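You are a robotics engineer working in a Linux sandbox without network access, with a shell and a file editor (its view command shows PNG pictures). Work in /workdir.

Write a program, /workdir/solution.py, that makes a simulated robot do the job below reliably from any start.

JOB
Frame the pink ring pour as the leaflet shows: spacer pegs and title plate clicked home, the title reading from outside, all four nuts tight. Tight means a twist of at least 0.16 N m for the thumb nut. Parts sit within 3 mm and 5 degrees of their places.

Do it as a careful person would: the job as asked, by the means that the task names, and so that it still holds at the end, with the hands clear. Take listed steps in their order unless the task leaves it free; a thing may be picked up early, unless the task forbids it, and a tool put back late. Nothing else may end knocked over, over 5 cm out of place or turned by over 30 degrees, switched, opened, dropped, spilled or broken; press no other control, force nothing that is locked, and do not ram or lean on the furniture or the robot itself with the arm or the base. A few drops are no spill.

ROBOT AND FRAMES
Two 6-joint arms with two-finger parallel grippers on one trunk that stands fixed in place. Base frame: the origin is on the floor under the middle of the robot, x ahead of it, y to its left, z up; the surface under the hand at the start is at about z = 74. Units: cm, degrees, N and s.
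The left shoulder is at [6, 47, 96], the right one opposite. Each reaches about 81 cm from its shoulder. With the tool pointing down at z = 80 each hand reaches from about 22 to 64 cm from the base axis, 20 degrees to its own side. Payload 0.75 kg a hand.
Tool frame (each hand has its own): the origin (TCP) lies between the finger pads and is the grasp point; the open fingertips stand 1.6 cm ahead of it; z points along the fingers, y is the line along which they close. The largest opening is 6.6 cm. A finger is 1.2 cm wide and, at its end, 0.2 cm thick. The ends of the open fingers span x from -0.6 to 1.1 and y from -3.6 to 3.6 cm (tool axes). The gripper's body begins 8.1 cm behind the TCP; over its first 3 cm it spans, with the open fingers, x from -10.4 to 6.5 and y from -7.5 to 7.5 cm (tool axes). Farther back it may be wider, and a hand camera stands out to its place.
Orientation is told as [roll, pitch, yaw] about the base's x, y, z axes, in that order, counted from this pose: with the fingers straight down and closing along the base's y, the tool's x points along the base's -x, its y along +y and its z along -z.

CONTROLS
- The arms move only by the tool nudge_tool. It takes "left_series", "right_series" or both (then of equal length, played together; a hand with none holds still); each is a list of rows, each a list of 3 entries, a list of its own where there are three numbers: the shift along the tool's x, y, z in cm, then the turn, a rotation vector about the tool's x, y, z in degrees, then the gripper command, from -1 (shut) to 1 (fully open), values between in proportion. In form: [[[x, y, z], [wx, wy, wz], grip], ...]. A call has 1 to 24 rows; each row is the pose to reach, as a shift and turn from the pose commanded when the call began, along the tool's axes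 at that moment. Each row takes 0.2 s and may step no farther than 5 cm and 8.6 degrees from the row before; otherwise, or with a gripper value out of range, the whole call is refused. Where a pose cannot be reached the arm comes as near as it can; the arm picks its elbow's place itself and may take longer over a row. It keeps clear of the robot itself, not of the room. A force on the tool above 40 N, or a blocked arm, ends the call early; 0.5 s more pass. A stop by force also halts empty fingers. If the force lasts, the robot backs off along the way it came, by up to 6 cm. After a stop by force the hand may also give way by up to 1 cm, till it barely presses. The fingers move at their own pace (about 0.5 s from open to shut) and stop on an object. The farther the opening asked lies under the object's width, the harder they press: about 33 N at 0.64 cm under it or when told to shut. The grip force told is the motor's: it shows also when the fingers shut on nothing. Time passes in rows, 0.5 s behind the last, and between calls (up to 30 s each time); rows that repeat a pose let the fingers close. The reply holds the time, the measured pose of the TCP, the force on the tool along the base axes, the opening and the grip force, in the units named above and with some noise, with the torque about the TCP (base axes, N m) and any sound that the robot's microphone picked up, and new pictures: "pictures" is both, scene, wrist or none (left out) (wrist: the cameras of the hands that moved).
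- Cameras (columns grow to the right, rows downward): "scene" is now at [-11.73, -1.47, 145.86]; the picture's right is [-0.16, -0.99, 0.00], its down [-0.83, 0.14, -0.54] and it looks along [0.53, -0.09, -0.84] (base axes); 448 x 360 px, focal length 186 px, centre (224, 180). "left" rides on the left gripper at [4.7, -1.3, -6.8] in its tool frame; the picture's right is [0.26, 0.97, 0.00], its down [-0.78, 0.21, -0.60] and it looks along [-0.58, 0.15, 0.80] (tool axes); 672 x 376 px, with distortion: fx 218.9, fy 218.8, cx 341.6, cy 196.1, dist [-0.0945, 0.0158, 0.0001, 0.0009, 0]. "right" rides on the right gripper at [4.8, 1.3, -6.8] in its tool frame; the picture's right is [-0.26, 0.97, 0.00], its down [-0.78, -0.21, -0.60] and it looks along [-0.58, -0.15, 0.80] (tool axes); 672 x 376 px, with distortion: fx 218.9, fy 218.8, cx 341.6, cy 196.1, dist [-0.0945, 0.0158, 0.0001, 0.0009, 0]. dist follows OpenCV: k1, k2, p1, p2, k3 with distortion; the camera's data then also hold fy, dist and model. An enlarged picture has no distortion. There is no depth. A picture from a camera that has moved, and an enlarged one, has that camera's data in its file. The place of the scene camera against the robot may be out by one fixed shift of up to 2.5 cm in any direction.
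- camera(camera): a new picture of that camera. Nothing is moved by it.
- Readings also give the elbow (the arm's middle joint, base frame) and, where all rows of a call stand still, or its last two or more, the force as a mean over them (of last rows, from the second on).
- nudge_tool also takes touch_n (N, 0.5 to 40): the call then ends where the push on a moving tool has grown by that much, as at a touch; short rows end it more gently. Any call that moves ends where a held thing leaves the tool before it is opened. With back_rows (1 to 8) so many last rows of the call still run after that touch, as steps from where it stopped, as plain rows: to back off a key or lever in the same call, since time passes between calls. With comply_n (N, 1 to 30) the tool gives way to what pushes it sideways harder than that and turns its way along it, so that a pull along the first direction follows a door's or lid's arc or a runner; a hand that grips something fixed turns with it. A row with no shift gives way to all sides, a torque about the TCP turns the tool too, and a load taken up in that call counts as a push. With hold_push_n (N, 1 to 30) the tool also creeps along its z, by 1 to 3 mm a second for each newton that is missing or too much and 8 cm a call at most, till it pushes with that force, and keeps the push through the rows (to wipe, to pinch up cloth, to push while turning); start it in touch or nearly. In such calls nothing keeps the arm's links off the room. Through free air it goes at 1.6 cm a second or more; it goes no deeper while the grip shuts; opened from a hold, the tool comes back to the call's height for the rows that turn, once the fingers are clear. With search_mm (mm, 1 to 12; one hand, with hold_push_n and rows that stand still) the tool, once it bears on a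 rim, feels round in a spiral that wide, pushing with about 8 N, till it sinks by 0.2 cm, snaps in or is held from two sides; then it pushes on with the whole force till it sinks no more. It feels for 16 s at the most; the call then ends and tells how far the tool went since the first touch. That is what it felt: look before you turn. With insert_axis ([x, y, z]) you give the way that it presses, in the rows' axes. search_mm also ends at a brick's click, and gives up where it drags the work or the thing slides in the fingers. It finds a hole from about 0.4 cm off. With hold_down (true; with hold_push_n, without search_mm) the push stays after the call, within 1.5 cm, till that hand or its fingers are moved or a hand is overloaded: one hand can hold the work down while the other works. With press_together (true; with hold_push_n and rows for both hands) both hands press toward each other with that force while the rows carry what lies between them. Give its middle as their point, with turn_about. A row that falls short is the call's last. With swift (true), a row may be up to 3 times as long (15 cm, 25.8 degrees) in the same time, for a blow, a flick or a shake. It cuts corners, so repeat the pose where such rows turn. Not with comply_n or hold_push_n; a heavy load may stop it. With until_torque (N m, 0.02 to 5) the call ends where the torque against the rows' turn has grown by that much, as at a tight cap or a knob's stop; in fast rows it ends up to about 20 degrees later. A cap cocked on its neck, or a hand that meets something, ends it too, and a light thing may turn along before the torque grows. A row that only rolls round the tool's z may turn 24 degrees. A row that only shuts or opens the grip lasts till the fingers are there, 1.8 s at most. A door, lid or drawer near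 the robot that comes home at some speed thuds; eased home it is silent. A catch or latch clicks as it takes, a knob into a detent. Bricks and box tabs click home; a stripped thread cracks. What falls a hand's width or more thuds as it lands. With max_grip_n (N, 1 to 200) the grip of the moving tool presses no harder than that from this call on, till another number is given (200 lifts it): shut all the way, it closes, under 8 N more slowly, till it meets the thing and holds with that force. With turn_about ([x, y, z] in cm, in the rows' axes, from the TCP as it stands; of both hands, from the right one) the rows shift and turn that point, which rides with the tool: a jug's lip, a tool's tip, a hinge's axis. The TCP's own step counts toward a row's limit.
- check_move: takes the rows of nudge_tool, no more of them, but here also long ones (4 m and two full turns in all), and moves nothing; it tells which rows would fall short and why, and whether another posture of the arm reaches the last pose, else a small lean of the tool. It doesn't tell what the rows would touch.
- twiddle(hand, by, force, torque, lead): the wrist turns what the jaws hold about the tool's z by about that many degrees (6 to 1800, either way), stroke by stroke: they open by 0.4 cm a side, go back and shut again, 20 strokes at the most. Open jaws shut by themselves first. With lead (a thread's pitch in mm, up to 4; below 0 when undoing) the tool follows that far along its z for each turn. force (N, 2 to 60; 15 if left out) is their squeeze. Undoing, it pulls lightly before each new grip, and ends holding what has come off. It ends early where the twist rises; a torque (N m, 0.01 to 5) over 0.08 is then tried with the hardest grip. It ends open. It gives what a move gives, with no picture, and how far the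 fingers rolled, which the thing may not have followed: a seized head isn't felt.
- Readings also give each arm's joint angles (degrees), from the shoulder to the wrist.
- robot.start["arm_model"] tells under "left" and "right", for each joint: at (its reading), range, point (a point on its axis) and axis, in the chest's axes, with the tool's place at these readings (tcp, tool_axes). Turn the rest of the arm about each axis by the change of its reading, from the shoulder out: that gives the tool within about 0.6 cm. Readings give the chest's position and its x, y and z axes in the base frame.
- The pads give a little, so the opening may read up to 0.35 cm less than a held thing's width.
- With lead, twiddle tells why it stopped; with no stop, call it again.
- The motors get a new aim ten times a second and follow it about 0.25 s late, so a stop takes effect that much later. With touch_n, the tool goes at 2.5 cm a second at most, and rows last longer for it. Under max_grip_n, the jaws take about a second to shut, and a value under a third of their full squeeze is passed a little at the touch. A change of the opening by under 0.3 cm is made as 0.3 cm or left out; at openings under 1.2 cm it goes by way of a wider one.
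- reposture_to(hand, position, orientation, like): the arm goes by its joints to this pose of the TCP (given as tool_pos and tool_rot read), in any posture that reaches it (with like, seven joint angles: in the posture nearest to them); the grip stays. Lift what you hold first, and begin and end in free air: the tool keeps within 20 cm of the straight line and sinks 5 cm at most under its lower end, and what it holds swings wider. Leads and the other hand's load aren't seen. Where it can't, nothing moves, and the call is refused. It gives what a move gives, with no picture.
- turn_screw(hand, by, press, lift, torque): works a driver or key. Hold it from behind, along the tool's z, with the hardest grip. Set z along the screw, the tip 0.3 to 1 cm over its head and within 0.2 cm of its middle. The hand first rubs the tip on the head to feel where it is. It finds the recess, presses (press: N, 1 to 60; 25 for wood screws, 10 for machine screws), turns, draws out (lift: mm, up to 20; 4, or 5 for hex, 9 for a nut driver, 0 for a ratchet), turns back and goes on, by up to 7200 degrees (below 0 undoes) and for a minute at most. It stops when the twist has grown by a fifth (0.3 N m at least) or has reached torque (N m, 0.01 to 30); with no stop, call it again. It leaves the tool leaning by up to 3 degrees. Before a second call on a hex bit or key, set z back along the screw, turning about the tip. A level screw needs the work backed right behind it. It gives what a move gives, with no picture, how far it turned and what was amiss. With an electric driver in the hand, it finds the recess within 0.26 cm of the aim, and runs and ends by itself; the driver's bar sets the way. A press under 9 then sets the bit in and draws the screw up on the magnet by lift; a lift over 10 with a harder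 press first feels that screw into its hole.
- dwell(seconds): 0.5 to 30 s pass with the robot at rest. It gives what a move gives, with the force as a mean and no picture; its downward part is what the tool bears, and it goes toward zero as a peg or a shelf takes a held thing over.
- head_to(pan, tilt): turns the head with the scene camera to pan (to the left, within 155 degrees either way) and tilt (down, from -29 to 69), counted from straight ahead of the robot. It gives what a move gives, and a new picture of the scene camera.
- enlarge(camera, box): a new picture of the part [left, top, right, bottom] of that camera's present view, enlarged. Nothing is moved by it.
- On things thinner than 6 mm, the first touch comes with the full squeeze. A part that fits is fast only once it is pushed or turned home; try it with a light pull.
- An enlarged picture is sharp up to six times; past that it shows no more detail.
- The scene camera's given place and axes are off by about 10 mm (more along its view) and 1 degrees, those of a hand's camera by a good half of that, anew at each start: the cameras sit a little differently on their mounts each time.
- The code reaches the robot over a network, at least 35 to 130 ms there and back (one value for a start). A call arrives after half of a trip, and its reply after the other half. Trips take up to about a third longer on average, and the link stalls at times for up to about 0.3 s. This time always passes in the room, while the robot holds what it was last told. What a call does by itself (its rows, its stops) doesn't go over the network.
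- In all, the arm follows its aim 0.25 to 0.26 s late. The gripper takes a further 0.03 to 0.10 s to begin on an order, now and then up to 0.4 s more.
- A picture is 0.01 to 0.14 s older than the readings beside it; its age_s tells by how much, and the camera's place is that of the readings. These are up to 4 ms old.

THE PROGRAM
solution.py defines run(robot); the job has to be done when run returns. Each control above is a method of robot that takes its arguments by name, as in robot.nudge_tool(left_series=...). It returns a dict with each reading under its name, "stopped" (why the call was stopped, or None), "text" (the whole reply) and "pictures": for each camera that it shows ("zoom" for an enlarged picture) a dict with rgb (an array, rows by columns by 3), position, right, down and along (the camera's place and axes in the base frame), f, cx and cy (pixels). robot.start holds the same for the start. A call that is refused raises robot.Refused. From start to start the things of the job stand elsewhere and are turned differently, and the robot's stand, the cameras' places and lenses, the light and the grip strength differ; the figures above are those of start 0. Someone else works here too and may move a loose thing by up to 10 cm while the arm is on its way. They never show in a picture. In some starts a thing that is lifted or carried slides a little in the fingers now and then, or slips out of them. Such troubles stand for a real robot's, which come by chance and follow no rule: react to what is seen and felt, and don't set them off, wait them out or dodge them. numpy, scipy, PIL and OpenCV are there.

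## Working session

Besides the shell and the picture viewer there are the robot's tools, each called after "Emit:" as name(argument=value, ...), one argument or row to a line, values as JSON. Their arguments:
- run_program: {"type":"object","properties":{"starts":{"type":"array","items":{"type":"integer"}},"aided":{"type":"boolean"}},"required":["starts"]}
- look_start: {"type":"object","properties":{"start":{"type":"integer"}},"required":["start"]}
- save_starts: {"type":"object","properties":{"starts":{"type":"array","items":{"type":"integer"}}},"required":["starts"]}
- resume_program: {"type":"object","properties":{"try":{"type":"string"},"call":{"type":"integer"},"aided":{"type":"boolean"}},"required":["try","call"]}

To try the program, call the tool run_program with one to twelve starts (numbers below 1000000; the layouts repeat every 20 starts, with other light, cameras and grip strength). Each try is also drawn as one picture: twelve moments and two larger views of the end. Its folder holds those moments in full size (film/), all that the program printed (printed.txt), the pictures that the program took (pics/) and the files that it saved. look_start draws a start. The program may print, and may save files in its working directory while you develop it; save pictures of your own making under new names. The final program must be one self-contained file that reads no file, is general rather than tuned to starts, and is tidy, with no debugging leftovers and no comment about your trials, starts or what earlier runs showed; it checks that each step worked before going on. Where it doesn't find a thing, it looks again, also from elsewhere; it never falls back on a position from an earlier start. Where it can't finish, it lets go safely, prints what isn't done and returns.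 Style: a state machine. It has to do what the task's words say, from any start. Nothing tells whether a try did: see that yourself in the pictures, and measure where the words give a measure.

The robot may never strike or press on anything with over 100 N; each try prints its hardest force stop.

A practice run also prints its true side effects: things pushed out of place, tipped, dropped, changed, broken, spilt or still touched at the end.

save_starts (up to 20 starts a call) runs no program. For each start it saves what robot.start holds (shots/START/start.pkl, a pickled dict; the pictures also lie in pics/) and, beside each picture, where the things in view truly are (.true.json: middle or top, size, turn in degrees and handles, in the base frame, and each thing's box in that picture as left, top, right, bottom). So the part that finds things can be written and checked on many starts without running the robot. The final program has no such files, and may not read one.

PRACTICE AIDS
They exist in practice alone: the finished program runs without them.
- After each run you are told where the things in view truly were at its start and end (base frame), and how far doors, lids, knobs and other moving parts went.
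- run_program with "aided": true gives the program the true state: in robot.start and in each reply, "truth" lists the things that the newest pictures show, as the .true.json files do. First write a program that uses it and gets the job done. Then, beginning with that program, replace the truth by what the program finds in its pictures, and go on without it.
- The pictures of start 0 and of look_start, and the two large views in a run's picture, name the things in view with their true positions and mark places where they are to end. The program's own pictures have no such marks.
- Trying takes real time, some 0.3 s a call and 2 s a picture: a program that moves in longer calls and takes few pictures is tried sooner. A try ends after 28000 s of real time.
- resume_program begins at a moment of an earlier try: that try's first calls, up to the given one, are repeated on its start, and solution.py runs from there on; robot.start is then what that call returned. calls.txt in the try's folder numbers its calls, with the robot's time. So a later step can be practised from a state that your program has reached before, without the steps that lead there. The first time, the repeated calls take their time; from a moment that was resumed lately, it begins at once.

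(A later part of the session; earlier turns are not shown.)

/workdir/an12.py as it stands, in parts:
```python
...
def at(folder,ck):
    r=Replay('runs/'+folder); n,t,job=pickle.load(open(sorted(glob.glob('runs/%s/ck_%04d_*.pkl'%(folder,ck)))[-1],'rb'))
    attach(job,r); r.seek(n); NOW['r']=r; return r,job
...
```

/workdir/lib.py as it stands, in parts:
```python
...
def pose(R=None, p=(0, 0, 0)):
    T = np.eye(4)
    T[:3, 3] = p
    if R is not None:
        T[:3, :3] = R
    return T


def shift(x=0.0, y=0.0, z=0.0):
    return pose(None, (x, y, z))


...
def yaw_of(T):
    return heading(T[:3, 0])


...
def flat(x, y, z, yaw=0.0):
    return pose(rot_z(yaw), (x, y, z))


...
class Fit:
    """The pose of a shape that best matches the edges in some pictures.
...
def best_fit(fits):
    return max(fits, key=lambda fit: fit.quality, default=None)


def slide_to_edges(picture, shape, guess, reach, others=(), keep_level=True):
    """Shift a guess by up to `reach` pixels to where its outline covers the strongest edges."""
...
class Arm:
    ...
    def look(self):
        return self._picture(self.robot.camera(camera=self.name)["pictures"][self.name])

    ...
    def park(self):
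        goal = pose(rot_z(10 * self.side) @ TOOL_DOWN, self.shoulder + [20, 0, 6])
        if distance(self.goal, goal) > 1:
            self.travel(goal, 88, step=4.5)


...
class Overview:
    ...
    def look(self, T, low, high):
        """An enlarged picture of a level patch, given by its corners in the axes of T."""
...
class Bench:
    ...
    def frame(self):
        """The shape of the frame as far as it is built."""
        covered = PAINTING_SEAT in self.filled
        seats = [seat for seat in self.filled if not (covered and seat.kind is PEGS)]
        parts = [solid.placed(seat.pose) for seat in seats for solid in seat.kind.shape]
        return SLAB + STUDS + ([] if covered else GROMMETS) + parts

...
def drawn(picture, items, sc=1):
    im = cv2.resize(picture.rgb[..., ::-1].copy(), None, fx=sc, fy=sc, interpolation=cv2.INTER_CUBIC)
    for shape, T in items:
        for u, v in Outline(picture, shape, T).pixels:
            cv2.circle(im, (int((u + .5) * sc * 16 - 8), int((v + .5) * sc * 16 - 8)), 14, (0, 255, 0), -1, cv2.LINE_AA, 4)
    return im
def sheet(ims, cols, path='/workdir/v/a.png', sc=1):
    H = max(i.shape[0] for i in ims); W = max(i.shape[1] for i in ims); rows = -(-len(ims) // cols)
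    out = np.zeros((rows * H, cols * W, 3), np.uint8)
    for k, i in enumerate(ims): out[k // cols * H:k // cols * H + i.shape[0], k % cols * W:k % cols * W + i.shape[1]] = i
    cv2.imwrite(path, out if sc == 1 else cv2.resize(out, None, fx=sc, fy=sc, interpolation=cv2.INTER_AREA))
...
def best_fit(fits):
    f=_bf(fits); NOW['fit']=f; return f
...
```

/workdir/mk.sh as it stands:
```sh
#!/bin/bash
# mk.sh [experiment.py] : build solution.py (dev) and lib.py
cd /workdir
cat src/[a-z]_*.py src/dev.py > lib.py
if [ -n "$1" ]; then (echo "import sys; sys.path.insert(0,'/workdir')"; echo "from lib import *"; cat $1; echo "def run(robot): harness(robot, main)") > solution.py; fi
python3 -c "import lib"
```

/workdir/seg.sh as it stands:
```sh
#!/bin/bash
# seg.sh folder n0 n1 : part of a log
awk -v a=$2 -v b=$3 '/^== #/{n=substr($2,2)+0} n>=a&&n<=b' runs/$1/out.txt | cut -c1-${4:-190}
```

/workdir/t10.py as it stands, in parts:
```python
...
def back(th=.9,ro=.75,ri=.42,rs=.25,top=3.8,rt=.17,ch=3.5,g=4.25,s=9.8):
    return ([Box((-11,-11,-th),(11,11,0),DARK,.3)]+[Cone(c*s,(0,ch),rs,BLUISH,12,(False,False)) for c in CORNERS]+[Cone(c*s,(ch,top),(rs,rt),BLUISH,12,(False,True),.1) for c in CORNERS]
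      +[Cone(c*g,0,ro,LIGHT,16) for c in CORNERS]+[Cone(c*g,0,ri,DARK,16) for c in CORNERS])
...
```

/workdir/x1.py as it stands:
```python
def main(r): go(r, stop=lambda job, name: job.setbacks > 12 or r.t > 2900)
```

View /workdir/v/a.png

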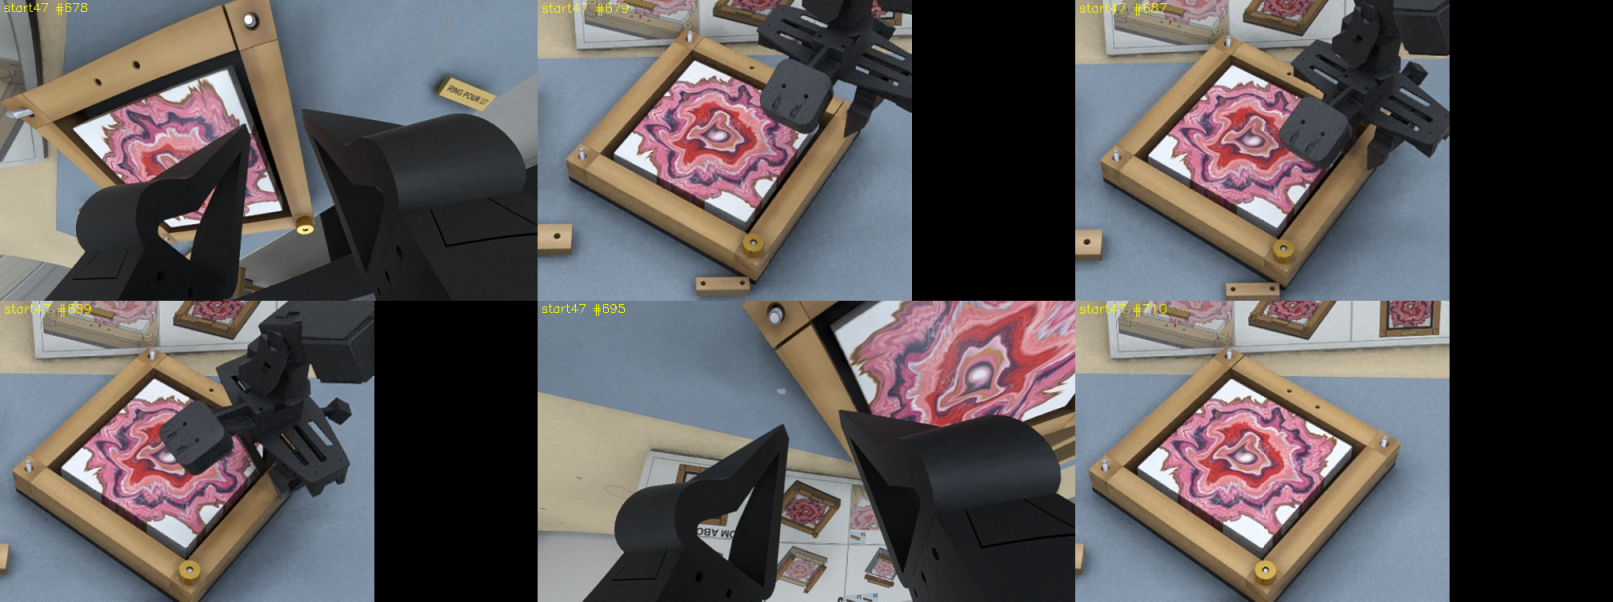

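```bash
cd /workdir && cat an12.py && cat src/b_vision.py
```

```text
from lib import *
def at(folder,ck):
    r=Replay('runs/'+folder); n,t,job=pickle.load(open(sorted(glob.glob('runs/%s/ck_%04d_*.pkl'%(folder,ck)))[-1],'rb'))
    attach(job,r); r.seek(n); NOW['r']=r; return r,job
if __name__=='__main__':
  for ck in (334,383,496):
    r,job=at('034_start0',ck); h,b=job.hands,job.bench
    target,view=h.hover(job.place,5.1)
    r.i-=1; r.n-=1; head=b.overhead(h.arm,[h.thing.solid()])[0]
    others=[h.thing.solid()]
    print('rail rel',twist_of(inverse(target)@h.thing.pose))
    for name,pic in (('wrist',view[0]),('head',head)):
        for tag,shape,rest in (('slab+studs',SLAB+STUDS,[(b.frame()[9:],b.back)]),('painting',[s.placed(PAINTING_SEAT.pose) for s in PAINTING],[]),('all',b.frame(),[])):
            f=Fit([pic],shape,b.seen_back,(1,1,.02,.1,.1,2),others=others+rest)
            print(name,tag,'%.2f'%f.quality,f.count,twist_of(inverse(b.seen_back)@f.pose),np.sqrt(np.diag(f.spread)))
        f=Fit([pic],LOWER_RAIL,h.thing.pose,(1,1,.3,1,1,2))
        print(name,'rail','%.2f'%f.quality,f.count,twist_of(inverse(h.thing.pose)@f.pose),np.sqrt(np.diag(f.spread)))
    if ck==334: sheet([drawn(view[0],[(b.frame(),b.seen_back)],2),drawn(head,[(b.frame(),b.seen_back),h.thing.solid()],2)],1)
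# ---------------------------------------------------------------------------- pictures and outline fitting

DARK, LIGHT, WARM, BLUISH = (-0.6, -0.6, -0.6), (0.6, 0.6, 0.6), (0.7, 0, -0.7), (0, 0, 1)


class Picture:
    """A picture with its lens model, the camera's pose, and the solids that hide part of the view."""

    def __init__(self, data):
        self.rgb = data["rgb"]
        self.smooth = cv2.GaussianBlur(self.rgb.astype(np.float32), (0, 0), 0.7)
        self.focal = np.array([data["f"], data.get("fy", data["f"])])
        self.centre = np.array([data["cx"], data["cy"]]) - 0.5
        self.lens = data.get("dist", np.zeros(5))
        U, _, V = np.linalg.svd(np.stack([data["right"], data["down"], data["along"]], 1))
        self.told = pose(U @ V, data["position"])
        self.camera = self.told
        self.blockers = []

    def _distort(self, x):
        k1, k2, p1, p2 = self.lens[:4]
        a, b = x[..., :1], x[..., 1:]
        r2 = np.minimum(a * a + b * b, 4.5)
        skew = np.concatenate([2 * p1 * a * b + p2 * (r2 + 2 * a * a), p1 * (r2 + 2 * b * b) + 2 * p2 * a * b], -1)
        return (x * (1 + k1 * r2 + k2 * r2 * r2) + skew) * self.focal + self.centre

    def pixels(self, points):
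        local = apply(inverse(self.camera), points)
        return self._distort(local[..., :2] / np.maximum(local[..., 2:], 0.1))

    def rays(self, pixels):
        pixels = np.asarray(pixels, float)
        x = (pixels - self.centre) / self.focal
        for _ in range(12):
            x = x + (pixels - self._distort(x)) / self.focal
        return unit(np.concatenate([x, np.ones_like(x[..., :1])], -1)) @ self.camera[:3, :3].T

    def on_level(self, pixels, z):
        """Where the rays through these pixels meet the height z."""
        rays, eye = self.rays(pixels), self.camera[:3, 3]
        return eye + rays * (z - eye[2]) / rays[..., 2:]

    def shows(self, points, margin=3):
        local, pixels = apply(inverse(self.camera), points), self.pixels(points)
        ahead = (local[..., 2] > 1) & (np.hypot(local[..., 0], local[..., 1]) < 2.1 * local[..., 2])
        size = np.array(self.rgb.shape[1::-1])
        return ahead & ((pixels > margin) & (pixels < size - 1 - margin)).all(-1)

    def unblocked(self, points, others=(), margin=0.08):
        free = self.shows(points)
        for solids, T in list(self.blockers) + list(others):
            local, eye = apply(inverse(T), points), apply(inverse(T), self.camera[:3, 3])
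            for solid in solids:
                free &= ~solid.hides(local, eye, margin)
        return free

    def sample(self, pixels, image=None):
        grid = pixels.astype(np.float32).reshape(-1, pixels.shape[-2], 2)
        image = self.smooth if image is None else image
        values = cv2.remap(image, grid[..., 0], grid[..., 1], cv2.INTER_LINEAR, borderMode=cv2.BORDER_REPLICATE)
        return values.reshape(*pixels.shape[:-1], -1)

    def colours(self, points):
        return self.sample(self.pixels(points))


def outside(excess):
    """The signed distance to a solid, from how far a point lies beyond each pair of its faces."""
    return np.linalg.norm(np.maximum(excess, 0), axis=-1) + np.minimum(excess.max(-1), 0)


def least_gap(points, solids, limit=3.0):
    """For each set of points (last but one axis), its distance to the nearest of some posed shapes."""
    least = np.full(points.shape[:-2], limit)
    cloud = points.reshape(-1, 3)
    middle = (cloud.min(0) + cloud.max(0)) / 2
    radius = np.linalg.norm(cloud - middle, axis=1).max()
    for shape, T in solids:
        close = [solid for solid in shape if solid.gap(apply(inverse(T), middle)) < radius + limit]
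        local = apply(inverse(T), points) if close else None
        for solid in close:
            least = np.minimum(least, solid.gap(local).min(-1))
    return least


class Box:
    """A block. `edges` gives rows of point, direction and whether the point is on the silhouette."""

    def __init__(self, low, high, tone=None, step=0.5, creases=True):
        self.low, self.high = np.array(low, float), np.array(high, float)
        self.middle, self.tone, self.step, self.creases = (self.low + self.high) / 2, tone, step, creases

    def edges(self, eye):
        rows = [np.zeros((0, 7))]
        faces = [((lo, e < lo), (hi, e > hi)) for lo, hi, e in zip(self.low, self.high, eye)]
        for a in range(3):
            b, c = (a + 1) % 3, (a + 2) % 3
            length = self.high[a] - self.low[a]
            n = max(2, int(length / self.step + 0.3))
            for at_b, seen_b in faces[b]:
                for at_c, seen_c in faces[c]:
                    if seen_b != seen_c or (seen_b and self.creases):
                        row = np.zeros((n, 7))
                        row[:, a] = self.low[a] + (np.arange(n) + 0.5) / n * length
                        row[:, [b, c, 3 + a, 6]] = at_b, at_c, 1, seen_b != seen_c
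                        rows.append(row)
        return np.concatenate(rows)

    def hides(self, points, eye, margin=-0.02):
        way = eye - points
        way = np.where(abs(way) < 1e-9, 1e-9, way)
        a, b = (self.low - margin - points) / way, (self.high + margin - points) / way
        return np.maximum(np.minimum(a, b).max(1), 0) < np.minimum(np.maximum(a, b).min(1), 1)

    def gap(self, points):
        return outside(abs(points - self.middle) - (self.high - self.low) / 2)

    def placed(self, T):
        """This block, shifted and turned by quarter turns."""
        corners = apply(T, [self.low, self.high])
        return Box(corners.min(0), corners.max(0), self.tone, self.step, self.creases)


class Cone:
    """An upright cylinder or blunt cone; with equal heights, a circle drawn on a face."""

    def __init__(self, xy, heights, radii, tone=None, count=24, rims=(True, True), step=0.25):
        self.foot = np.array([*xy, 0.0])
        self.heights, self.radii = np.broadcast_to(heights, 2), np.broadcast_to(radii, 2)
        self.middle, self.tone, self.rims, self.step = self.foot + UP * self.heights.mean(), tone, rims, step
        self.length = self.heights[1] - self.heights[0]
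        self.slope = (self.radii[1] - self.radii[0]) / self.length if self.length else 0.0
        angles = (np.arange(count) + 0.5) * 2 * np.pi / count
        self.spokes = np.stack([np.cos(angles), np.sin(angles), 0 * angles], 1)

    def edges(self, eye):
        eye, solid = eye - self.foot, self.length > 0
        radius_at_eye = self.radii[0] + self.slope * (eye[2] - self.heights[0])
        front = (self.spokes @ eye > radius_at_eye) & solid
        caps = (eye[2] < self.heights[0], eye[2] > self.heights[1])
        rows = [np.zeros((0, 7))]
        for end in (0, 1)[0 if solid else 1:]:
            if self.rims[end]:
                rim = self.foot + self.spokes * self.radii[end] + UP * self.heights[end]
                rows.append(np.column_stack([rim, np.cross(UP, self.spokes), front != caps[end]])[front | caps[end]])
        away = np.hypot(eye[0], eye[1])
        if solid and self.step and away > abs(radius_at_eye):
            n = max(2, int(self.length / self.step + 0.3))
            for sign in (-1, 1):
                angle = np.arctan2(eye[1], eye[0]) + sign * np.arccos(radius_at_eye / away)
                a, b = self.foot + np.outer(self.radii, [np.cos(angle), np.sin(angle), 0]) + np.outer(self.heights, UP)
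                line = a + (np.arange(n)[:, None] + 0.5) / n * (b - a)
                rows.append(np.column_stack([line, np.tile(unit(b - a), (n, 1)), np.ones(n)]))
        return np.concatenate(rows)

    def hides(self, points, eye, margin=-0.025):
        hit = np.zeros(len(points), bool)
        if self.length <= 0:
            return hit
        way, points = eye - points, points - self.foot
        rise = np.where(abs(way[:, 2]) < 1e-9, 1e-9, way[:, 2])
        a, b = (self.heights[0] - margin - points[:, 2]) / rise, (self.heights[1] + margin - points[:, 2]) / rise
        first, last = np.maximum(np.minimum(a, b), 0), np.minimum(np.maximum(a, b), 1)
        radius, growth = self.radii[0] + margin + self.slope * (points[:, 2] - self.heights[0]), self.slope * rise
        square = (way[:, :2] ** 2).sum(1) - growth ** 2
        nearest = (radius * growth - (points[:, :2] * way[:, :2]).sum(1)) / np.where(abs(square) < 1e-9, 1e-9, square)
        for t in (first, last, np.clip(nearest, first, last)):
            hit |= np.linalg.norm(points[:, :2] + t[:, None] * way[:, :2], axis=1) < radius + growth * t
        return hit & (first < last)

    def gap(self, points):
        x, y, z = np.moveaxis(points - self.middle, -1, 0)
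        radius = self.radii.mean() + self.slope * np.clip(z, -self.length / 2, self.length / 2)
        return outside(np.stack([np.hypot(x, y) - radius, abs(z) - self.length / 2], -1))

    def placed(self, T):
        return Cone(apply(T, self.foot)[:2], self.heights + T[2, 3], self.radii, self.tone, len(self.spokes),
                    self.rims, self.step)


class Hull:
    """A convex solid that only hides other things."""

    def __init__(self, corners):
        self.planes = np.unique(ConvexHull(corners).equations.round(6), axis=0)

    def hides(self, points, eye, margin=0.0):
        outside = points @ self.planes[:, :3].T + self.planes[:, 3] - margin
        rate = (eye - points) @ self.planes[:, :3].T
        rate = np.where(abs(rate) < 1e-9, 1e-9, rate)
        t = -outside / rate
        return np.maximum(np.where(rate < 0, t, -9).max(1), 0) < np.minimum(np.where(rate > 0, t, 9).min(1), 1)


class Outline:
    """The visible edge points of a shape in one picture, with their inward normals in pixels."""

    def __init__(self, picture, shape, T, others=()):
        eye = apply(inverse(T), picture.camera[:3, 3])
        rows = [solid.edges(eye) for solid in shape]
        owner = np.concatenate([np.full(len(r), i) for i, r in enumerate(rows)])
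        rows = np.concatenate(rows)
        self.kept = picture.unblocked(apply(T, rows[:, :3]), others)
        for i, solid in enumerate(shape):
            self.kept &= ~solid.hides(rows[:, :3], eye) | (owner == i)
        rows, self.owner = rows[self.kept], owner[self.kept]
        self.picture, self.points = picture, rows[:, :3]
        self.pixels = picture.pixels(apply(T, self.points))
        self.along = unit(picture.pixels(apply(T, self.points + 0.01 * rows[:, 3:6])) - self.pixels)
        normals = self.along[:, ::-1] * [-1, 1]
        middles = np.array([solid.middle for solid in shape])[self.owner]
        inward = picture.pixels(apply(T, self.points + 0.01 * unit(middles - self.points))) - self.pixels
        self.normals = normals * np.where((normals * inward).sum(1) < 0, -1, 1)[:, None]
        lit_from_above = T[2, 2] > 0.5
        self.tones = np.array([solid.tone or (0, 0, 0) for solid in shape])[self.owner] * rows[:, 6:] * lit_from_above

    def strength(self, steps):
        """How strong colour steps are, with little credit for those that go against a solid's tone."""
        return np.linalg.norm(steps, axis=-1) * np.where((steps * self.tones[:, None]).sum(-1) < 0, 0.1, 1)

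    def seek(self, reach):
        """Find, within `reach` pixels of each point, the edge that it belongs to."""
        offsets = np.arange(-reach - 2, reach + 2.1, 0.5)
        line = self.pixels[:, None] + offsets[None, :, None] * self.normals[:, None]
        values = sum(self.picture.sample(line + k * self.along[:, None]) for k in (-0.7, 0, 0.7)) / 3
        offsets, step = offsets[2:-2], self.strength(values[:, 3:-1] - values[:, 1:-3])
        inner = step[:, 1:-1]
        peaks = (inner >= step[:, :-2]) & (inner > step[:, 2:])
        score = peaks * np.sqrt(np.minimum(inner, 30)) * np.exp(-0.5 * (offsets[1:-1] / (0.7 * reach)) ** 2)
        best, each = score.argmax(1) + 1, np.arange(len(score))
        a, b, c = step[each, best - 1], step[each, best], step[each, best + 1]
        found = offsets[best] + np.clip(0.25 * (a - c) / np.minimum(a - 2 * b + c, -1e-6), -0.3, 0.3)
        self.found = self.pixels + found[:, None] * self.normals
        self.weights = np.where(score.max(1) > 0, np.clip((b - 2) / 5, 0, 1), 0)

    def misses(self, T):
        return ((self.picture.pixels(apply(T, self.points)) - self.found) * self.normals).sum(1)


class Fit:
    """The pose of a shape that best matches the edges in some pictures.

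    `freedom` tells how far the pose may stray from the guess: three shifts and three turns in its own axes.
    `quality` is the share of the visible outline that lies on an edge.
    """

    def __init__(self, pictures, shape, guess, freedom, reaches=(8, 5, 3, 2, 2), others=()):
        stiffness, x = np.diag(1 / np.array(freedom, float) ** 2), np.zeros(6)
        self.pose, self.quality, self.count, self.outlines = guess, 0.0, 0, []
        for reach in reaches:
            outlines = [Outline(picture, shape, guess @ twist(x), others) for picture in pictures]
            outlines = [outline for outline in outlines if len(outline.points)]
            if sum(len(outline.points) for outline in outlines) < 8:
                return
            for outline in outlines:
                outline.seek(reach)
            trust = np.concatenate([outline.weights for outline in outlines])

            def misses(change):
                T = guess @ twist(change)
                return np.concatenate([outline.misses(T) for outline in outlines])

            miss = misses(x)
            slopes = np.stack([(misses(x + 1e-3 * axis) - miss) / 1e-3 for axis in np.eye(6)], 1)
            for _ in range(5):
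                weights = trust / (1 + (miss / (0.3 * reach)) ** 2) ** 2
                normal = slopes.T @ (slopes * weights[:, None]) + stiffness
                step = -np.linalg.solve(normal, slopes.T @ (weights * miss) + stiffness @ x)
                x, miss = x + step, miss + slopes @ step
        self.pose, self.outlines, self.spread = guess @ twist(x), outlines, np.linalg.inv(normal)
        self.matched = (abs(miss) < 1.2) & (trust > 0.3)
        self.owner = np.concatenate([outline.owner for outline in outlines])
        self.quality, self.count = self.matched.mean(), len(miss)


def best_fit(fits):
    return max(fits, key=lambda fit: fit.quality, default=None)


def slide_to_edges(picture, shape, guess, reach, others=(), keep_level=True):
    """Shift a guess by up to `reach` pixels to where its outline covers the strongest edges."""
    outline = Outline(picture, shape, guess, others)
    if len(outline.points) < 8:
        return guess
    stride = max(2.0, reach / 32)
    image = cv2.GaussianBlur(picture.smooth, (0, 0), 0.75 * stride)
    steps = np.arange(-reach, reach + 1, stride)
    offsets = np.stack(np.meshgrid(steps, steps), -1).reshape(-1, 2)
    places = outline.pixels[:, None] + offsets[None]
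    slopes = sum(picture.sample(places, cv2.Sobel(image, -1, 1 - k, k) / 8) * outline.normals[:, None, k:k + 1]
                 for k in (0, 1))
    offset = offsets[np.minimum(outline.strength(slopes), 6).mean(0).argmax()]
    middle = apply(guess, outline.points.mean(0))
    goal = picture.pixels(middle) + offset
    if keep_level:
        return shift(*(picture.on_level(goal, middle[2]) - middle)) @ guess
    eye = picture.camera[:3, 3]
    swing = turn(np.degrees(np.cross(unit(middle - eye), picture.rays(goal))))
    return pose(swing, eye - swing @ eye) @ guess
```

```bash
cd /workdir && cat src/e_survey.py | sed -n 1,60p; cat src/d_shapes.py
```

```text
# ---------------------------------------------------------------------------- finding the way around

TABLE_GUESS = 74.0
HEAD_AIMS = ((0, 50), (0, 42), (12, 50), (-12, 50))


class Overview:
    """The head camera. Its true pose is taken from its view of the frame back."""

    def __init__(self, robot):
        self.robot, self.correction, self.wide = robot, np.eye(4), None

    def look(self, T, low, high):
        """An enlarged picture of a level patch, given by its corners in the axes of T."""
        self.wide.camera = self.correction @ self.wide.told
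        pixels = self.wide.pixels(apply(T, [(x, y, 0) for x in (low[0], high[0]) for y in (low[1], high[1])]))
        box = np.clip([pixels.min(0), pixels.max(0) + 1], 0, self.wide.rgb.shape[1::-1]).astype(int).ravel()
        picture = Picture(self.robot.enlarge(camera="scene", box=box.tolist())["pictures"]["zoom"])
        picture.camera = self.correction @ picture.told
        return picture

    def find_back(self):
        """Look for a dark square on lighter ground. Gives the frame back's pose as this camera has it."""
        self.wide = Picture(self.robot.camera(camera="scene")["pictures"]["scene"])
        z = TABLE_GUESS + 1.7
        grid = np.stack(np.meshgrid(np.arange(20.0, 80), np.arange(-45.0, 46), [z], indexing="ij"), -1)[:, :, 0]
        light = np.log(self.wide.colours(grid).mean(-1) + 5)
        contrast = (cv2.blur(light, (29, 29)) - cv2.blur(light, (21, 21)))[12:-12, 12:-12]
        middle = grid[12:-12, 12:-12][np.unravel_index(contrast.argmax(), contrast.shape)]
        picture = self.look(flat(*middle), (-18, -18), (20, 18))
        fit = best_back(picture, flat(*middle), 30, (0, -5, 5, -12, 12))
        if fit.quality < 0.7:
            raise Setback("the frame back is not to be seen")
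        return fit.pose


def best_back(picture, guess, reach, yaws):
    """Fit the bare frame back, freely in space, from a few first guesses.

    Its near side and its shadow make edges close together, so the best fit is also tried from a little way off.
    """
    freedom, fits = (3, 3, 3, 5, 5, 5), []
    for yaw in yaws:
        start = slide_to_edges(picture, BACK, guess @ flat(0, 0, 0, yaw), reach, keep_level=False)
        fits.append(Fit([picture], BACK, start, freedom, (12, 8, 5, 3, 2, 2)))
        if fits[-1].quality > 0.88:
            break
    for x, y in ((0.3, 0), (0.55, 0), (-0.3, 0), (0, 0.3), (0, -0.3)):
        if best_fit(fits).quality < 0.92:
            fits.append(Fit([picture], BACK, best_fit(fits).pose @ shift(x, y), freedom, (4, 3, 2, 2)))
    return best_fit(fits)


class Calibration:
    """Finds the joints' zero errors, the hand cameras' seats and the frame back's pose from pictures of it."""

    VIEWS = 9
    SPREAD = np.array([3.0] * 6 + [0.5] * 3 + [0.6] * 3)
    NOISE = np.diag(np.array([0.06] * 3 + [0.15] * 3) ** 2)

# ---------------------------------------------------------------------------- the kit
# Origins: the frame back's top face, a peg's disc top, a nut's top, the plate's face, a rail's and the picture's foot.

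BACK_HEIGHT, STUD_TOP, STUD_AT, GROMMET_AT, RAIL_HEIGHT = 1.1, 3.8, 9.8, 4.25, 2.8
ON_ITS_SIDE = 64  # the tilt beyond which a part has fallen over
CORNERS = np.array([(-1, -1), (-1, 1), (1, 1), (1, -1)])
SLAB = [Box((-11, -11, -0.88), (11, 11, 0), DARK, 0.4)]
STUDS = ([Cone(corner * STUD_AT, (0, 3.5), 0.285, BLUISH, 8, (False, False)) for corner in CORNERS]
         + [Cone(corner * STUD_AT, STUD_TOP, 0.2, None, 8) for corner in CORNERS])
GROMMETS = ([Cone(corner * GROMMET_AT, 0, 0.76, LIGHT, 16) for corner in CORNERS]
            + [Cone(corner * GROMMET_AT, 0, 0.37, DARK, 12) for corner in CORNERS])
BACK = SLAB + STUDS + GROMMETS
PEG = [Cone((0, 0), (-0.8, 0), 1.3, LIGHT, 40), Cone((0, 0), (0, 0.4), 0.7, None, 12, (True, False), 0),
       Cone((0, 0), (0.4, 1.1), (0.7, 0.2), None, 14, (False, True), 0.2),
       Cone((0, 0), (-1.33, -0.8), 0.3, None, 10, (False, True), 0.15),
       Cone((0, 0), (-1.5, -1.33), (0.2, 0.3), None, 10, (True, False), 0)]
NUT = [Cone((0, 0), (-1.2, -0.1), 0.99, WARM, 32, (True, False), 0.15), Cone((0, 0), 0, 0.935, None, 32),
       Cone((0, 0), 0, 0.333, DARK, 16)]
PLATE = [Box((-0.79, -2.9, -0.49), (0.79, 2.9, 0), WARM, 0.2)] + [
    Cone((0, side * 1.8), (-1.05, -0.49), 0.19, None, 6) for side in (-1, 1)]
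TITLE = np.array([[mark == "#" for mark in row] for row in (
    "########...##..###...##...#######.......#######....######...###....##..########.......###....######.",
    "##.....##..##..####..##..##.....#.......##....##.###....###.###....##..##....##......#.##........##.",
    "########...##..#..##.##..##...####......########.##......##.###....##..########........##.......##..",
    "##...###...##..#...####..##.....##......##.......###....###.###....##..##..###.........##......##...",
    "##.....##..##..#....###...########......##.........#######...#######...##....##......######...##....",
)], np.float32)
PAINTING = [Box((-7.6, -7.6, 0), (7.6, 7.6, 1.8), None, 0.4)]


def rail_shape(low, high):
    """A rail whose half laps lie between these heights."""
    laps = [Box((start, -1.2, low), (end, 1.2, high), WARM, 0.25) for start, end in ((-11, -8.56), (8.56, 11))]
    holes = [Cone((side * STUD_AT, 0), high, 0.44, DARK, 12) for side in (-1, 1)]
    return [Box((-8.56, -1.2, 0), (8.56, 1.2, RAIL_HEIGHT), WARM, 0.4)] + laps + holes


LOWER_RAIL, UPPER_RAIL = rail_shape(0, 1.37), rail_shape(1.43, RAIL_HEIGHT)
PLATE_HOLES = [Cone((side * 1.8, 0), RAIL_HEIGHT, 0.3, DARK, 12) for side in (-1, 1)]


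# The work board, about the middle of the frame's place on it: its top, the racks for the small parts, the bars
# that carry the picture, the table, and the room that the leaflet behind it takes up.
BOARD = [Box((-18.5, -38, -0.6), (15, 38, 0), None, 1.0, False)]
RACKS = [Box((-11.5, 14.3, 0), (-8.9, 32.7, 0.9), WARM), Box((-16.2, -2.6, 0), (-14.8, 2.6, 0.7), WARM)]
BARS = [Box((-4.2, y - 0.6, 0), (10, y + 0.6, 2.4), WARM) for y in (20.5, 26.5)]
TABLE = [Box((-20, -90, -5), (60, 90, -0.6))]
LEAFLET = [Box((17 + 0.7 * z, -45, z), (60, 45, z + 3)) for z in range(0, 24, 3)]


class Kind:
    """A sort of part: its looks, how it may lie, and how the fingers may hold it.

    `half` is half its length and width, `rest` the height of its origin when it stands on level ground, `turns`
    are the turns that leave it unchanged, and `tilts` the ways it may lean. Each hold is a cost, the width between
    the fingers and a tool pose in the part's axes; the fingers open `spare` wider than that. `mounting` are the
    holds by which it can be put on the frame. `lying` and `held` are the freedoms of its fits.

    Where a fit is poorer than `doubtful`, the poses in `fallen` are tried too. A fallen part is taken by a hold in
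    `rolling`. `righting` lists sets of poses to let it go in: in the first it settles upright, the others lead there.
    """

    def __init__(self, name, shape, half, rest, turns, tilts, holds, spare, lying, held, mounting=None):
        self.name, self.shape, self.rest, self.spare = name, shape, rest, spare
        self.holds, self.mounting, self.lying, self.held = holds, mounting or holds, lying, held
        self.size, self.small = 2 * max(half) + 2.2, max(half) < 4
        xs, ys = (np.linspace(-h, h, 3 + int(h)) for h in half)
        self.footprint = np.array([(x, y, 0.3 - rest) for x in xs for y in ys])
        self.turns = [flat(0, 0, 0, angle) for angle in turns]
        self.tilts = [np.eye(4)] + list(tilts)
        self.doubtful, self.fallen, self.rolling, self.righting = 0, [], [], []


def tipped(angle, step=30):
    return [pose(lean(azimuth, angle)) for azimuth in range(0, 360, step)]


def round_kind(name, shape, radius, rest, depth, tilt, toppling, fallen, mounting=None):
    holds = [((angle / 16) ** 2, 2 * radius, holding((0, 0, abs(angle) / 200 - depth), 0, angle))
             for angle in range(-32, 33, 8)]
    kind = Kind(name, shape, (radius, radius), rest, range(0, 360, 15), tipped(tilt), holds, 1.1,
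                (1, 1, 1, 15, 15, 0.1), (0.3, 0.3, 0.3, 5, 5, 0.1), mounting)
    kind.doubtful = 0.8
    kind.fallen = [shift(z=radius - rest) @ T @ shift(*-shape[0].middle) for angle in fallen for T in tipped(angle)]
    kind.rolling = [(0, 2 * radius, holding(shape[0].middle, 0, side * angle) @ shift(z=0.3))
                    for side in (-1, 1) for angle in range(45, 136, 10)]
    kind.righting = [[shift(z=0.45) @ T for T in tipped(toppling, 60)], [shift(z=0.3) @ T for T in kind.fallen[-12::3]]]
    return kind


def rail_kind(name, shape):
    holds = [(abs(tilt) / 10 + (abs(x) / 4.5) ** 2, 2.4, holding((x, 0, 1.75), 0, tilt))
             for x in (-6, -4.5, -2.5, 0, 2.5, 4.5, 6) for tilt in (-25, -12, 0, 12, 25)]
    kind = Kind(name, shape, (11, 1.2), 0, (0, 180), [], holds, 0.8,
                (1, 1, 0.03, 0.2, 0.2, 5), (0.3, 0.1, 0.15, 0.4, 1, 1))
    kind.doubtful = 0.88
    kind.fallen = [pose(rot_y(pitch), z * UP) for z, pitch in ((BACK_HEIGHT, 0), (1.5, -8), (1.5, 8))]
    return kind


def plate_kind():
    def hold(spin, tilt):
        """The fingertips stay above the plate's underside, so that they can push it home."""
        return holding((0, 0, 0.5 * np.sin(np.radians(abs(tilt))) - 0.47), spin, tilt)

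    def rolled(angle, z=0.0):
        return [pose(rot_y(side * angle), z * UP) for side in (-1, 1)]

    holds = [((tilt / 16) ** 2, 1.58, hold(spin, tilt)) for spin in (-90, 90) for tilt in range(-32, 33, 8)]
    holds += [(1.5 + (tilt / 20) ** 2, 5.8, hold(spin, tilt)) for spin in (0, 180) for tilt in range(-48, 49, 8)]
    kind = Kind("title plate", PLATE, (0.8, 2.9), 1.1, (0,), rolled(30) + rolled(55), holds, 0.8,
                (1, 1, 1, 15, 15, 10), (0.3, 0.3, 0.3, 5, 5, 3))
    kind.doubtful, kind.fallen = 0.55, rolled(180, -1.1)[:1] + rolled(90, -0.3)
    kind.rolling = [(0, 5.8, holding((0, 0, -0.5), spin, side * angle))
                    for spin in (0, 180) for side in (-1, 1) for angle in range(55, 176, 10)]
    kind.righting = [rolled(43), rolled(96, -0.15), rolled(180, -0.95)[:1]]
    return kind


NUT_GRIP = pose(TOOL_DOWN, (0, 0, 0.75))
PEGS = round_kind("spacer peg", PEG, 1.3, 1.5, 0.62, 33, 55, (90, 135))
NUTS = round_kind("thumb nut", NUT, 1.0, 1.2, 0.85, 25, 35, (90,), [(0, 2.0, NUT_GRIP)])
PLATES = plate_kind()
DRILLED_RAILS, LOWER_RAILS = rail_kind("drilled rail", LOWER_RAIL), rail_kind("lower rail", LOWER_RAIL)
UPPER_RAILS = rail_kind("upper rail", UPPER_RAIL)
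PAINTINGS = Kind("picture", PAINTING, (7.6, 7.6), 0, (0,), [], [], WIDEST, (1, 1, 0.3, 2, 2, 3), (1, 1, 0.5, 4, 2, 3))


class Thing:
    """A loose part. `remembered` marks one that a hand has seen, and that the head may not see."""

    def __init__(self, kind, T, remembered=False):
        self.kind, self.pose, self.remembered = kind, T, remembered

    def solid(self):
        return self.kind.shape, self.pose

    def has_fallen(self):
        return bool(self.kind.rolling) and tilt_of(self.pose) > ON_ITS_SIDE


class Seat:
    """A place on the frame back for a part of some kind."""

    def __init__(self, kind, x, y, z, yaw=0):
        self.kind, self.pose = kind, flat(x, y, z, yaw)

    def outward(self, way):
        return way * unit(self.pose[:3, 3] * [1, 1, 0])


PEG_SEATS = [Seat(PEGS, *corner * GROMMET_AT, 0.8) for corner in CORNERS[::-1]]
PAINTING_SEAT = Seat(PAINTINGS, 0, 0, 0.8)
LOWER_SEATS = [Seat(DRILLED_RAILS, -STUD_AT, 0, 0, 90), Seat(LOWER_RAILS, STUD_AT, 0, 0, 90)]
UPPER_SEATS = [Seat(UPPER_RAILS, 0, side * STUD_AT, 0) for side in (-1, 1)]
NUT_SEATS = [Seat(NUTS, *corner * STUD_AT, RAIL_HEIGHT + 1.2) for corner in CORNERS]
PLATE_SEAT = Seat(PLATES, -STUD_AT, 0, RAIL_HEIGHT + 0.5)
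STEPS = [PEG_SEATS, [PAINTING_SEAT], LOWER_SEATS, UPPER_SEATS, NUT_SEATS, [PLATE_SEAT]]  # in the leaflet's order
SEATS = [seat for step in STEPS for seat in step]
```

```bash
cd /workdir && ./mk.sh x1.py; cat > an45.py <<'E'
from an12 import *
folder,ck=sys.argv[1],int(sys.argv[2])
r,job=at(folder,ck); b=job.bench
for a in job.arms: a.park()
picture = b.overview.look(shift(*b.back[:3, 3]), (-16, -17), (20, 17))
shape, freedom = b.frame(), (1.5, 1.5, 0.02, 0.1, 0.1, 3)
print(b.back[:3,3],yaw_of(b.back), picture.rgb.shape)
fits=[]
for yaw in range(-42,43,7):
    guess = slide_to_edges(picture, shape, b.back @ flat(0, 0, 0, yaw), 130)
    f=Fit([picture], shape, guess, freedom); fits.append(f)
    print(yaw,guess[:3,3].round(2),'%.2f'%f.quality,f.count,f.pose[:3,3].round(2),round(yaw_of(f.pose),1))
f=best_fit(fits)
sheet([drawn(picture,[(shape,f.pose)],2)],1)
E
python3 an45.py 053_start47 709; ./seg.sh 053_start47 600 676 | grep -i "watch\|lead\|locate\|==" | tail -40
```

```text
[47.92 -6.24 75.69] 122.2722447352212 (360, 448, 3)
-42 [52.79 -9.63 75.69] 0.39 1249 [52.86 -9.64 75.69] 80.2
-35 [47.53 -4.87 75.69] 0.29 1250 [47.68 -4.88 75.69] 87.0
-28 [48.42 -4.22 75.69] 0.31 1262 [48.52 -4.25 75.69] 93.6
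-21 [49.26 -5.61 75.69] 0.29 1480 [49.32 -5.59 75.69] 101.4
-14 [52.84 -7.14 75.69] 0.40 1427 [52.8  -7.1  75.69] 108.4
-7 [46.61 -7.19 75.69] 0.29 1426 [46.67 -7.21 75.69] 115.2
0 [46.27 -4.5  75.69] 0.32 1421 [46.33 -4.54 75.69] 122.5
7 [45.42 -5.12 75.69] 0.36 1427 [45.45 -5.05 75.69] 129.5
14 [44.59 -5.4  75.69] 0.46 1388 [44.68 -5.38 75.69] 137.0
21 [44.99 -5.41 75.69] 0.47 1376 [44.99 -5.35 75.69] 142.2
28 [45.41 -5.1  75.69] 0.35 1420 [45.42 -5.14 75.69] 150.1
35 [46.29 -3.46 75.69] 0.32 1441 [46.32 -3.5  75.69] 156.7
42 [47.98 -4.21 75.69] 0.32 1485 [48.02 -4.21 75.69] 163.6
== #647 1045s verify
  watch #650 True [ 47.2   -5.13  75.69 166.07   0.  ] 0.7s
  locate #650 [ 47.2   -5.2   75.74 166.01   0.38] d [-0.02  0.07  0.05 -0.37  0.05 -0.06]
== #651 1047s choose
== #651 1047s make_room
  watch #653 True [ 47.2   -5.26  75.69 165.85   0.  ] 0.1s
== #656 1054s turn_frame
  watch #660 True [ 47.19  -5.17  75.69 166.14   0.  ] 0.1s
  locate #660 [ 47.23  -5.36  75.73 165.89   0.31] d [-0.08  0.17  0.04 -0.28 -0.14 -0.25]
  watch #668 True [ 46.68  -5.48  75.69 161.45   0.  ] 0.1s
    lead #668 True want [ 47.27  -5.23  75.69 158.05   0.  ] w 2.34 F [ 7.2  3.8 -4.5]
  watch #670 True [ 46.68  -5.47  75.69 149.62   0.  ] 0.5s
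    lead #670 True want [ 47.42  -5.18  75.69 142.44   0.  ] w 2.52 F [11.1  2.5 -3.5]
  watch #672 True [ 46.73  -6.16  75.69 145.58   0.  ] 5.4s
    lead #672 False want [ 47.57  -5.12  75.69 126.83   0.  ] w 3.37 F [13.3 -4.6 -4.3]
  watch #676 True [ 46.65  -6.15  75.69 145.22   0.  ] 0.1s
== #676 1090s turn_frame
  watch #679 True [ 46.65  -6.15  75.69 145.22   0.  ] 0.1s
  locate #679 [ 46.55  -6.2   75.69 145.03   0.14] d [ 0.05  0.1   0.   -0.13  0.06 -0.19]
  watch #687 True [ 46.71  -6.64  75.69 143.26   0.  ] 0.6s
    lead #687 True want [ 46.78  -6.05  75.69 137.51   0.  ] w 2.39 F [12.   3.4 -6.2]
  watch #689 False [ 47.92  -6.24  75.69 122.27   0.  ] 6.8s
    lead #689 False want [ 47.04  -5.84  75.69 122.07   0.  ] w 3.02 F [ 9.7 -1.6 -3.9]
  watch #693 False [ 47.92  -6.24  75.69 122.27   0.  ] 7.4s
```

View /workdir/v/a.png

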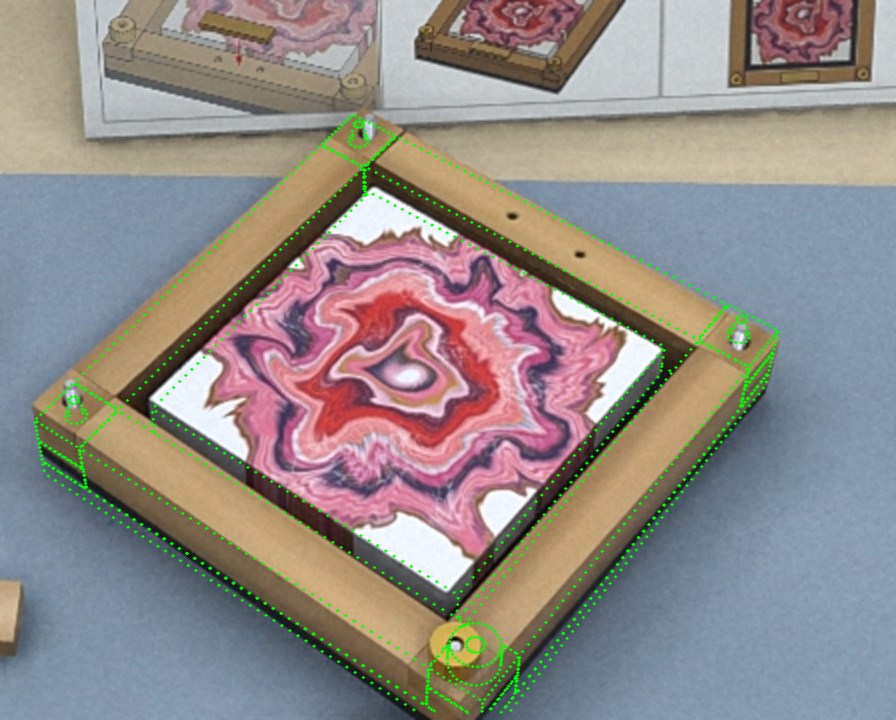

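```bash
cd /workdir && ls runs/053_start47/film; python3 an45.py 053_start64 895 | tail -14; cp v/a.png v/b.png; ./seg.sh 053_start64 830 892 | grep -i "watch\|lead\|locate\|==\|grip" | tail -40; python3 - <<'E'
from lib import *
import glob
ims=[cv2.imread(sorted(glob.glob('runs/053_start%d/film/*'%s))[-1]) for s in (47,64)]
print([i.shape for i in ims])
ims.append(cv2.imread('v/b.png'))
ims=[cv2.resize(i,None,fx=500/i.shape[0],fy=500/i.shape[0]) for i in ims]
cv2.imwrite('v/a.png',np.hstack(ims))
E
```

```text
00_0s.png
01_28s.png
02_86s.png
03_135s.png
04_194s.png
05_303s.png
06_424s.png
07_656s.png
08_768s.png
09_898s.png
10_1112s.png
11_1243s.png
[ 52.69 -11.29  75.73] -28.802656919845557 (360, 448, 3)
-42 [ 54.05 -14.16  75.73] 0.27 1505 [ 54.14 -14.19  75.73] -71.7
-35 [ 50.87 -12.84  75.73] 0.24 1502 [ 50.94 -12.89  75.73] -63.4
-28 [ 60.33 -15.13  75.73] 0.32 1355 [ 60.28 -15.17  75.73] -57.0
-21 [ 47.42 -11.18  75.73] 0.21 1358 [ 47.5  -11.15  75.73] -50.2
-14 [ 47.43 -10.51  75.73] 0.23 1355 [ 47.49 -10.46  75.73] -41.9
-7 [ 47.01 -10.14  75.73] 0.24 1342 [ 46.98 -10.2   75.73] -35.6
0 [51.81 -8.15 75.73] 0.27 1500 [51.78 -8.22 75.73] -28.7
7 [52.24 -9.54 75.73] 0.32 1571 [52.25 -9.51 75.74] -21.6
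14 [ 49.55 -10.03  75.73] 0.43 1357 [ 49.73 -10.08  75.73] -14.4
21 [50.   -9.39 75.73] 0.41 1352 [49.95 -9.34 75.73] -8.7
28 [ 49.55 -10.71  75.73] 0.26 1382 [ 49.47 -10.55  75.73] -1.5
35 [ 49.98 -11.76  75.73] 0.23 1564 [ 50.01 -11.77  75.73] 6.2
42 [ 53.13 -12.35  75.73] 0.25 1510 [ 53.27 -12.32  75.74] 13.2
== #831 1338s verify
  watch #834 True [ 52.35 -10.23  75.73  44.27   0.  ] 0.1s
  locate #834 [ 52.3  -10.2   75.67  44.24   0.15] d [-0.02  0.06 -0.06 -0.15  0.04 -0.03]
== #835 1340s choose
== #835 1340s make_room
  watch #837 True [ 52.3  -10.23  75.73  44.25   0.  ] 0.1s
== #840 1344s turn_frame
  grip 0.2s right [-4.5  -9.8   1.75] n 28/28
  watch #843 True [ 52.3  -10.23  75.73  44.26   0.  ] 0.1s
  locate #843 [ 52.28 -10.22  75.74  44.09   0.39] d [-0.01  0.03  0.01 -0.34 -0.2  -0.17]
  watch #852 True [ 52.02 -10.65  75.73  39.86   0.  ] 0.3s
    lead #852 True want [ 52.33 -10.2   75.73  36.51   0.  ] w 2.32 F [10.5  3.4 -5. ]
  watch #854 True [51.44 -9.52 75.73 24.25  0.  ] 0.1s
    lead #854 True want [ 52.38 -10.12  75.73  21.03   0.  ] w 2.38 F [ 8.9  3.9 -4.1]
  watch #856 True [50.93 -9.29 75.73 12.33  0.  ] 0.6s
    lead #856 True want [ 52.44 -10.04  75.73   5.55   0.  ] w 2.58 F [ 6.6  4.4 -5.1]
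  watch #858 True [51.39 -9.52 75.73 -5.33  0.  ] 0.6s
    lead #858 False want [52.49 -9.97 75.73 -9.93  0.  ] w 2.72 F [ 0.8  1.7 -5.1]
  watch #862 True [51.31 -9.55 75.73 -5.37  0.  ] 0.1s
== #862 1371s turn_frame
  grip 0.2s right [-2.5  -9.8   1.75] n 15/15
  watch #865 True [51.31 -9.56 75.73 -5.38  0.  ] 0.1s
  locate #865 [51.42 -9.52 75.72 -5.41  0.34] d [ 0.1   0.05 -0.01 -0.23 -0.25 -0.02]
  watch #873 True [50.8  -9.3  75.73 -9.31  0.  ] 0.1s
    lead #873 True want [ 51.5   -9.58  75.73 -13.21   0.  ] w 2.32 F [ 8.   4.2 -5.3]
  watch #875 False [ 52.69 -11.29  75.73 -28.8    0.  ] 8.3s
    lead #875 False want [ 51.89  -9.62  75.73 -28.89   0.  ] w 2.86 F [ 5.3 -4.4 -4.3]
  watch #879 False [ 52.69 -11.29  75.73 -28.8    0.  ] 8.5s
== #879 1397s turn_frame
  grip 0.2s right [ 0.   -9.8   1.75] n 9/9
  watch #882 False [ 52.69 -11.29  75.73 -28.8    0.  ] 9.2s
  locate #882 [ 52.69 -11.29  75.73 -28.8    0.  ] d [0. 0. 0. 0. 0. 0.]
== #889 1425s recover
== #892 1429s survey
  watch #894 False [ 52.69 -11.29  75.73 -28.8    0.  ] 9.5s
[(400, 640, 3), (400, 640, 3)]
```

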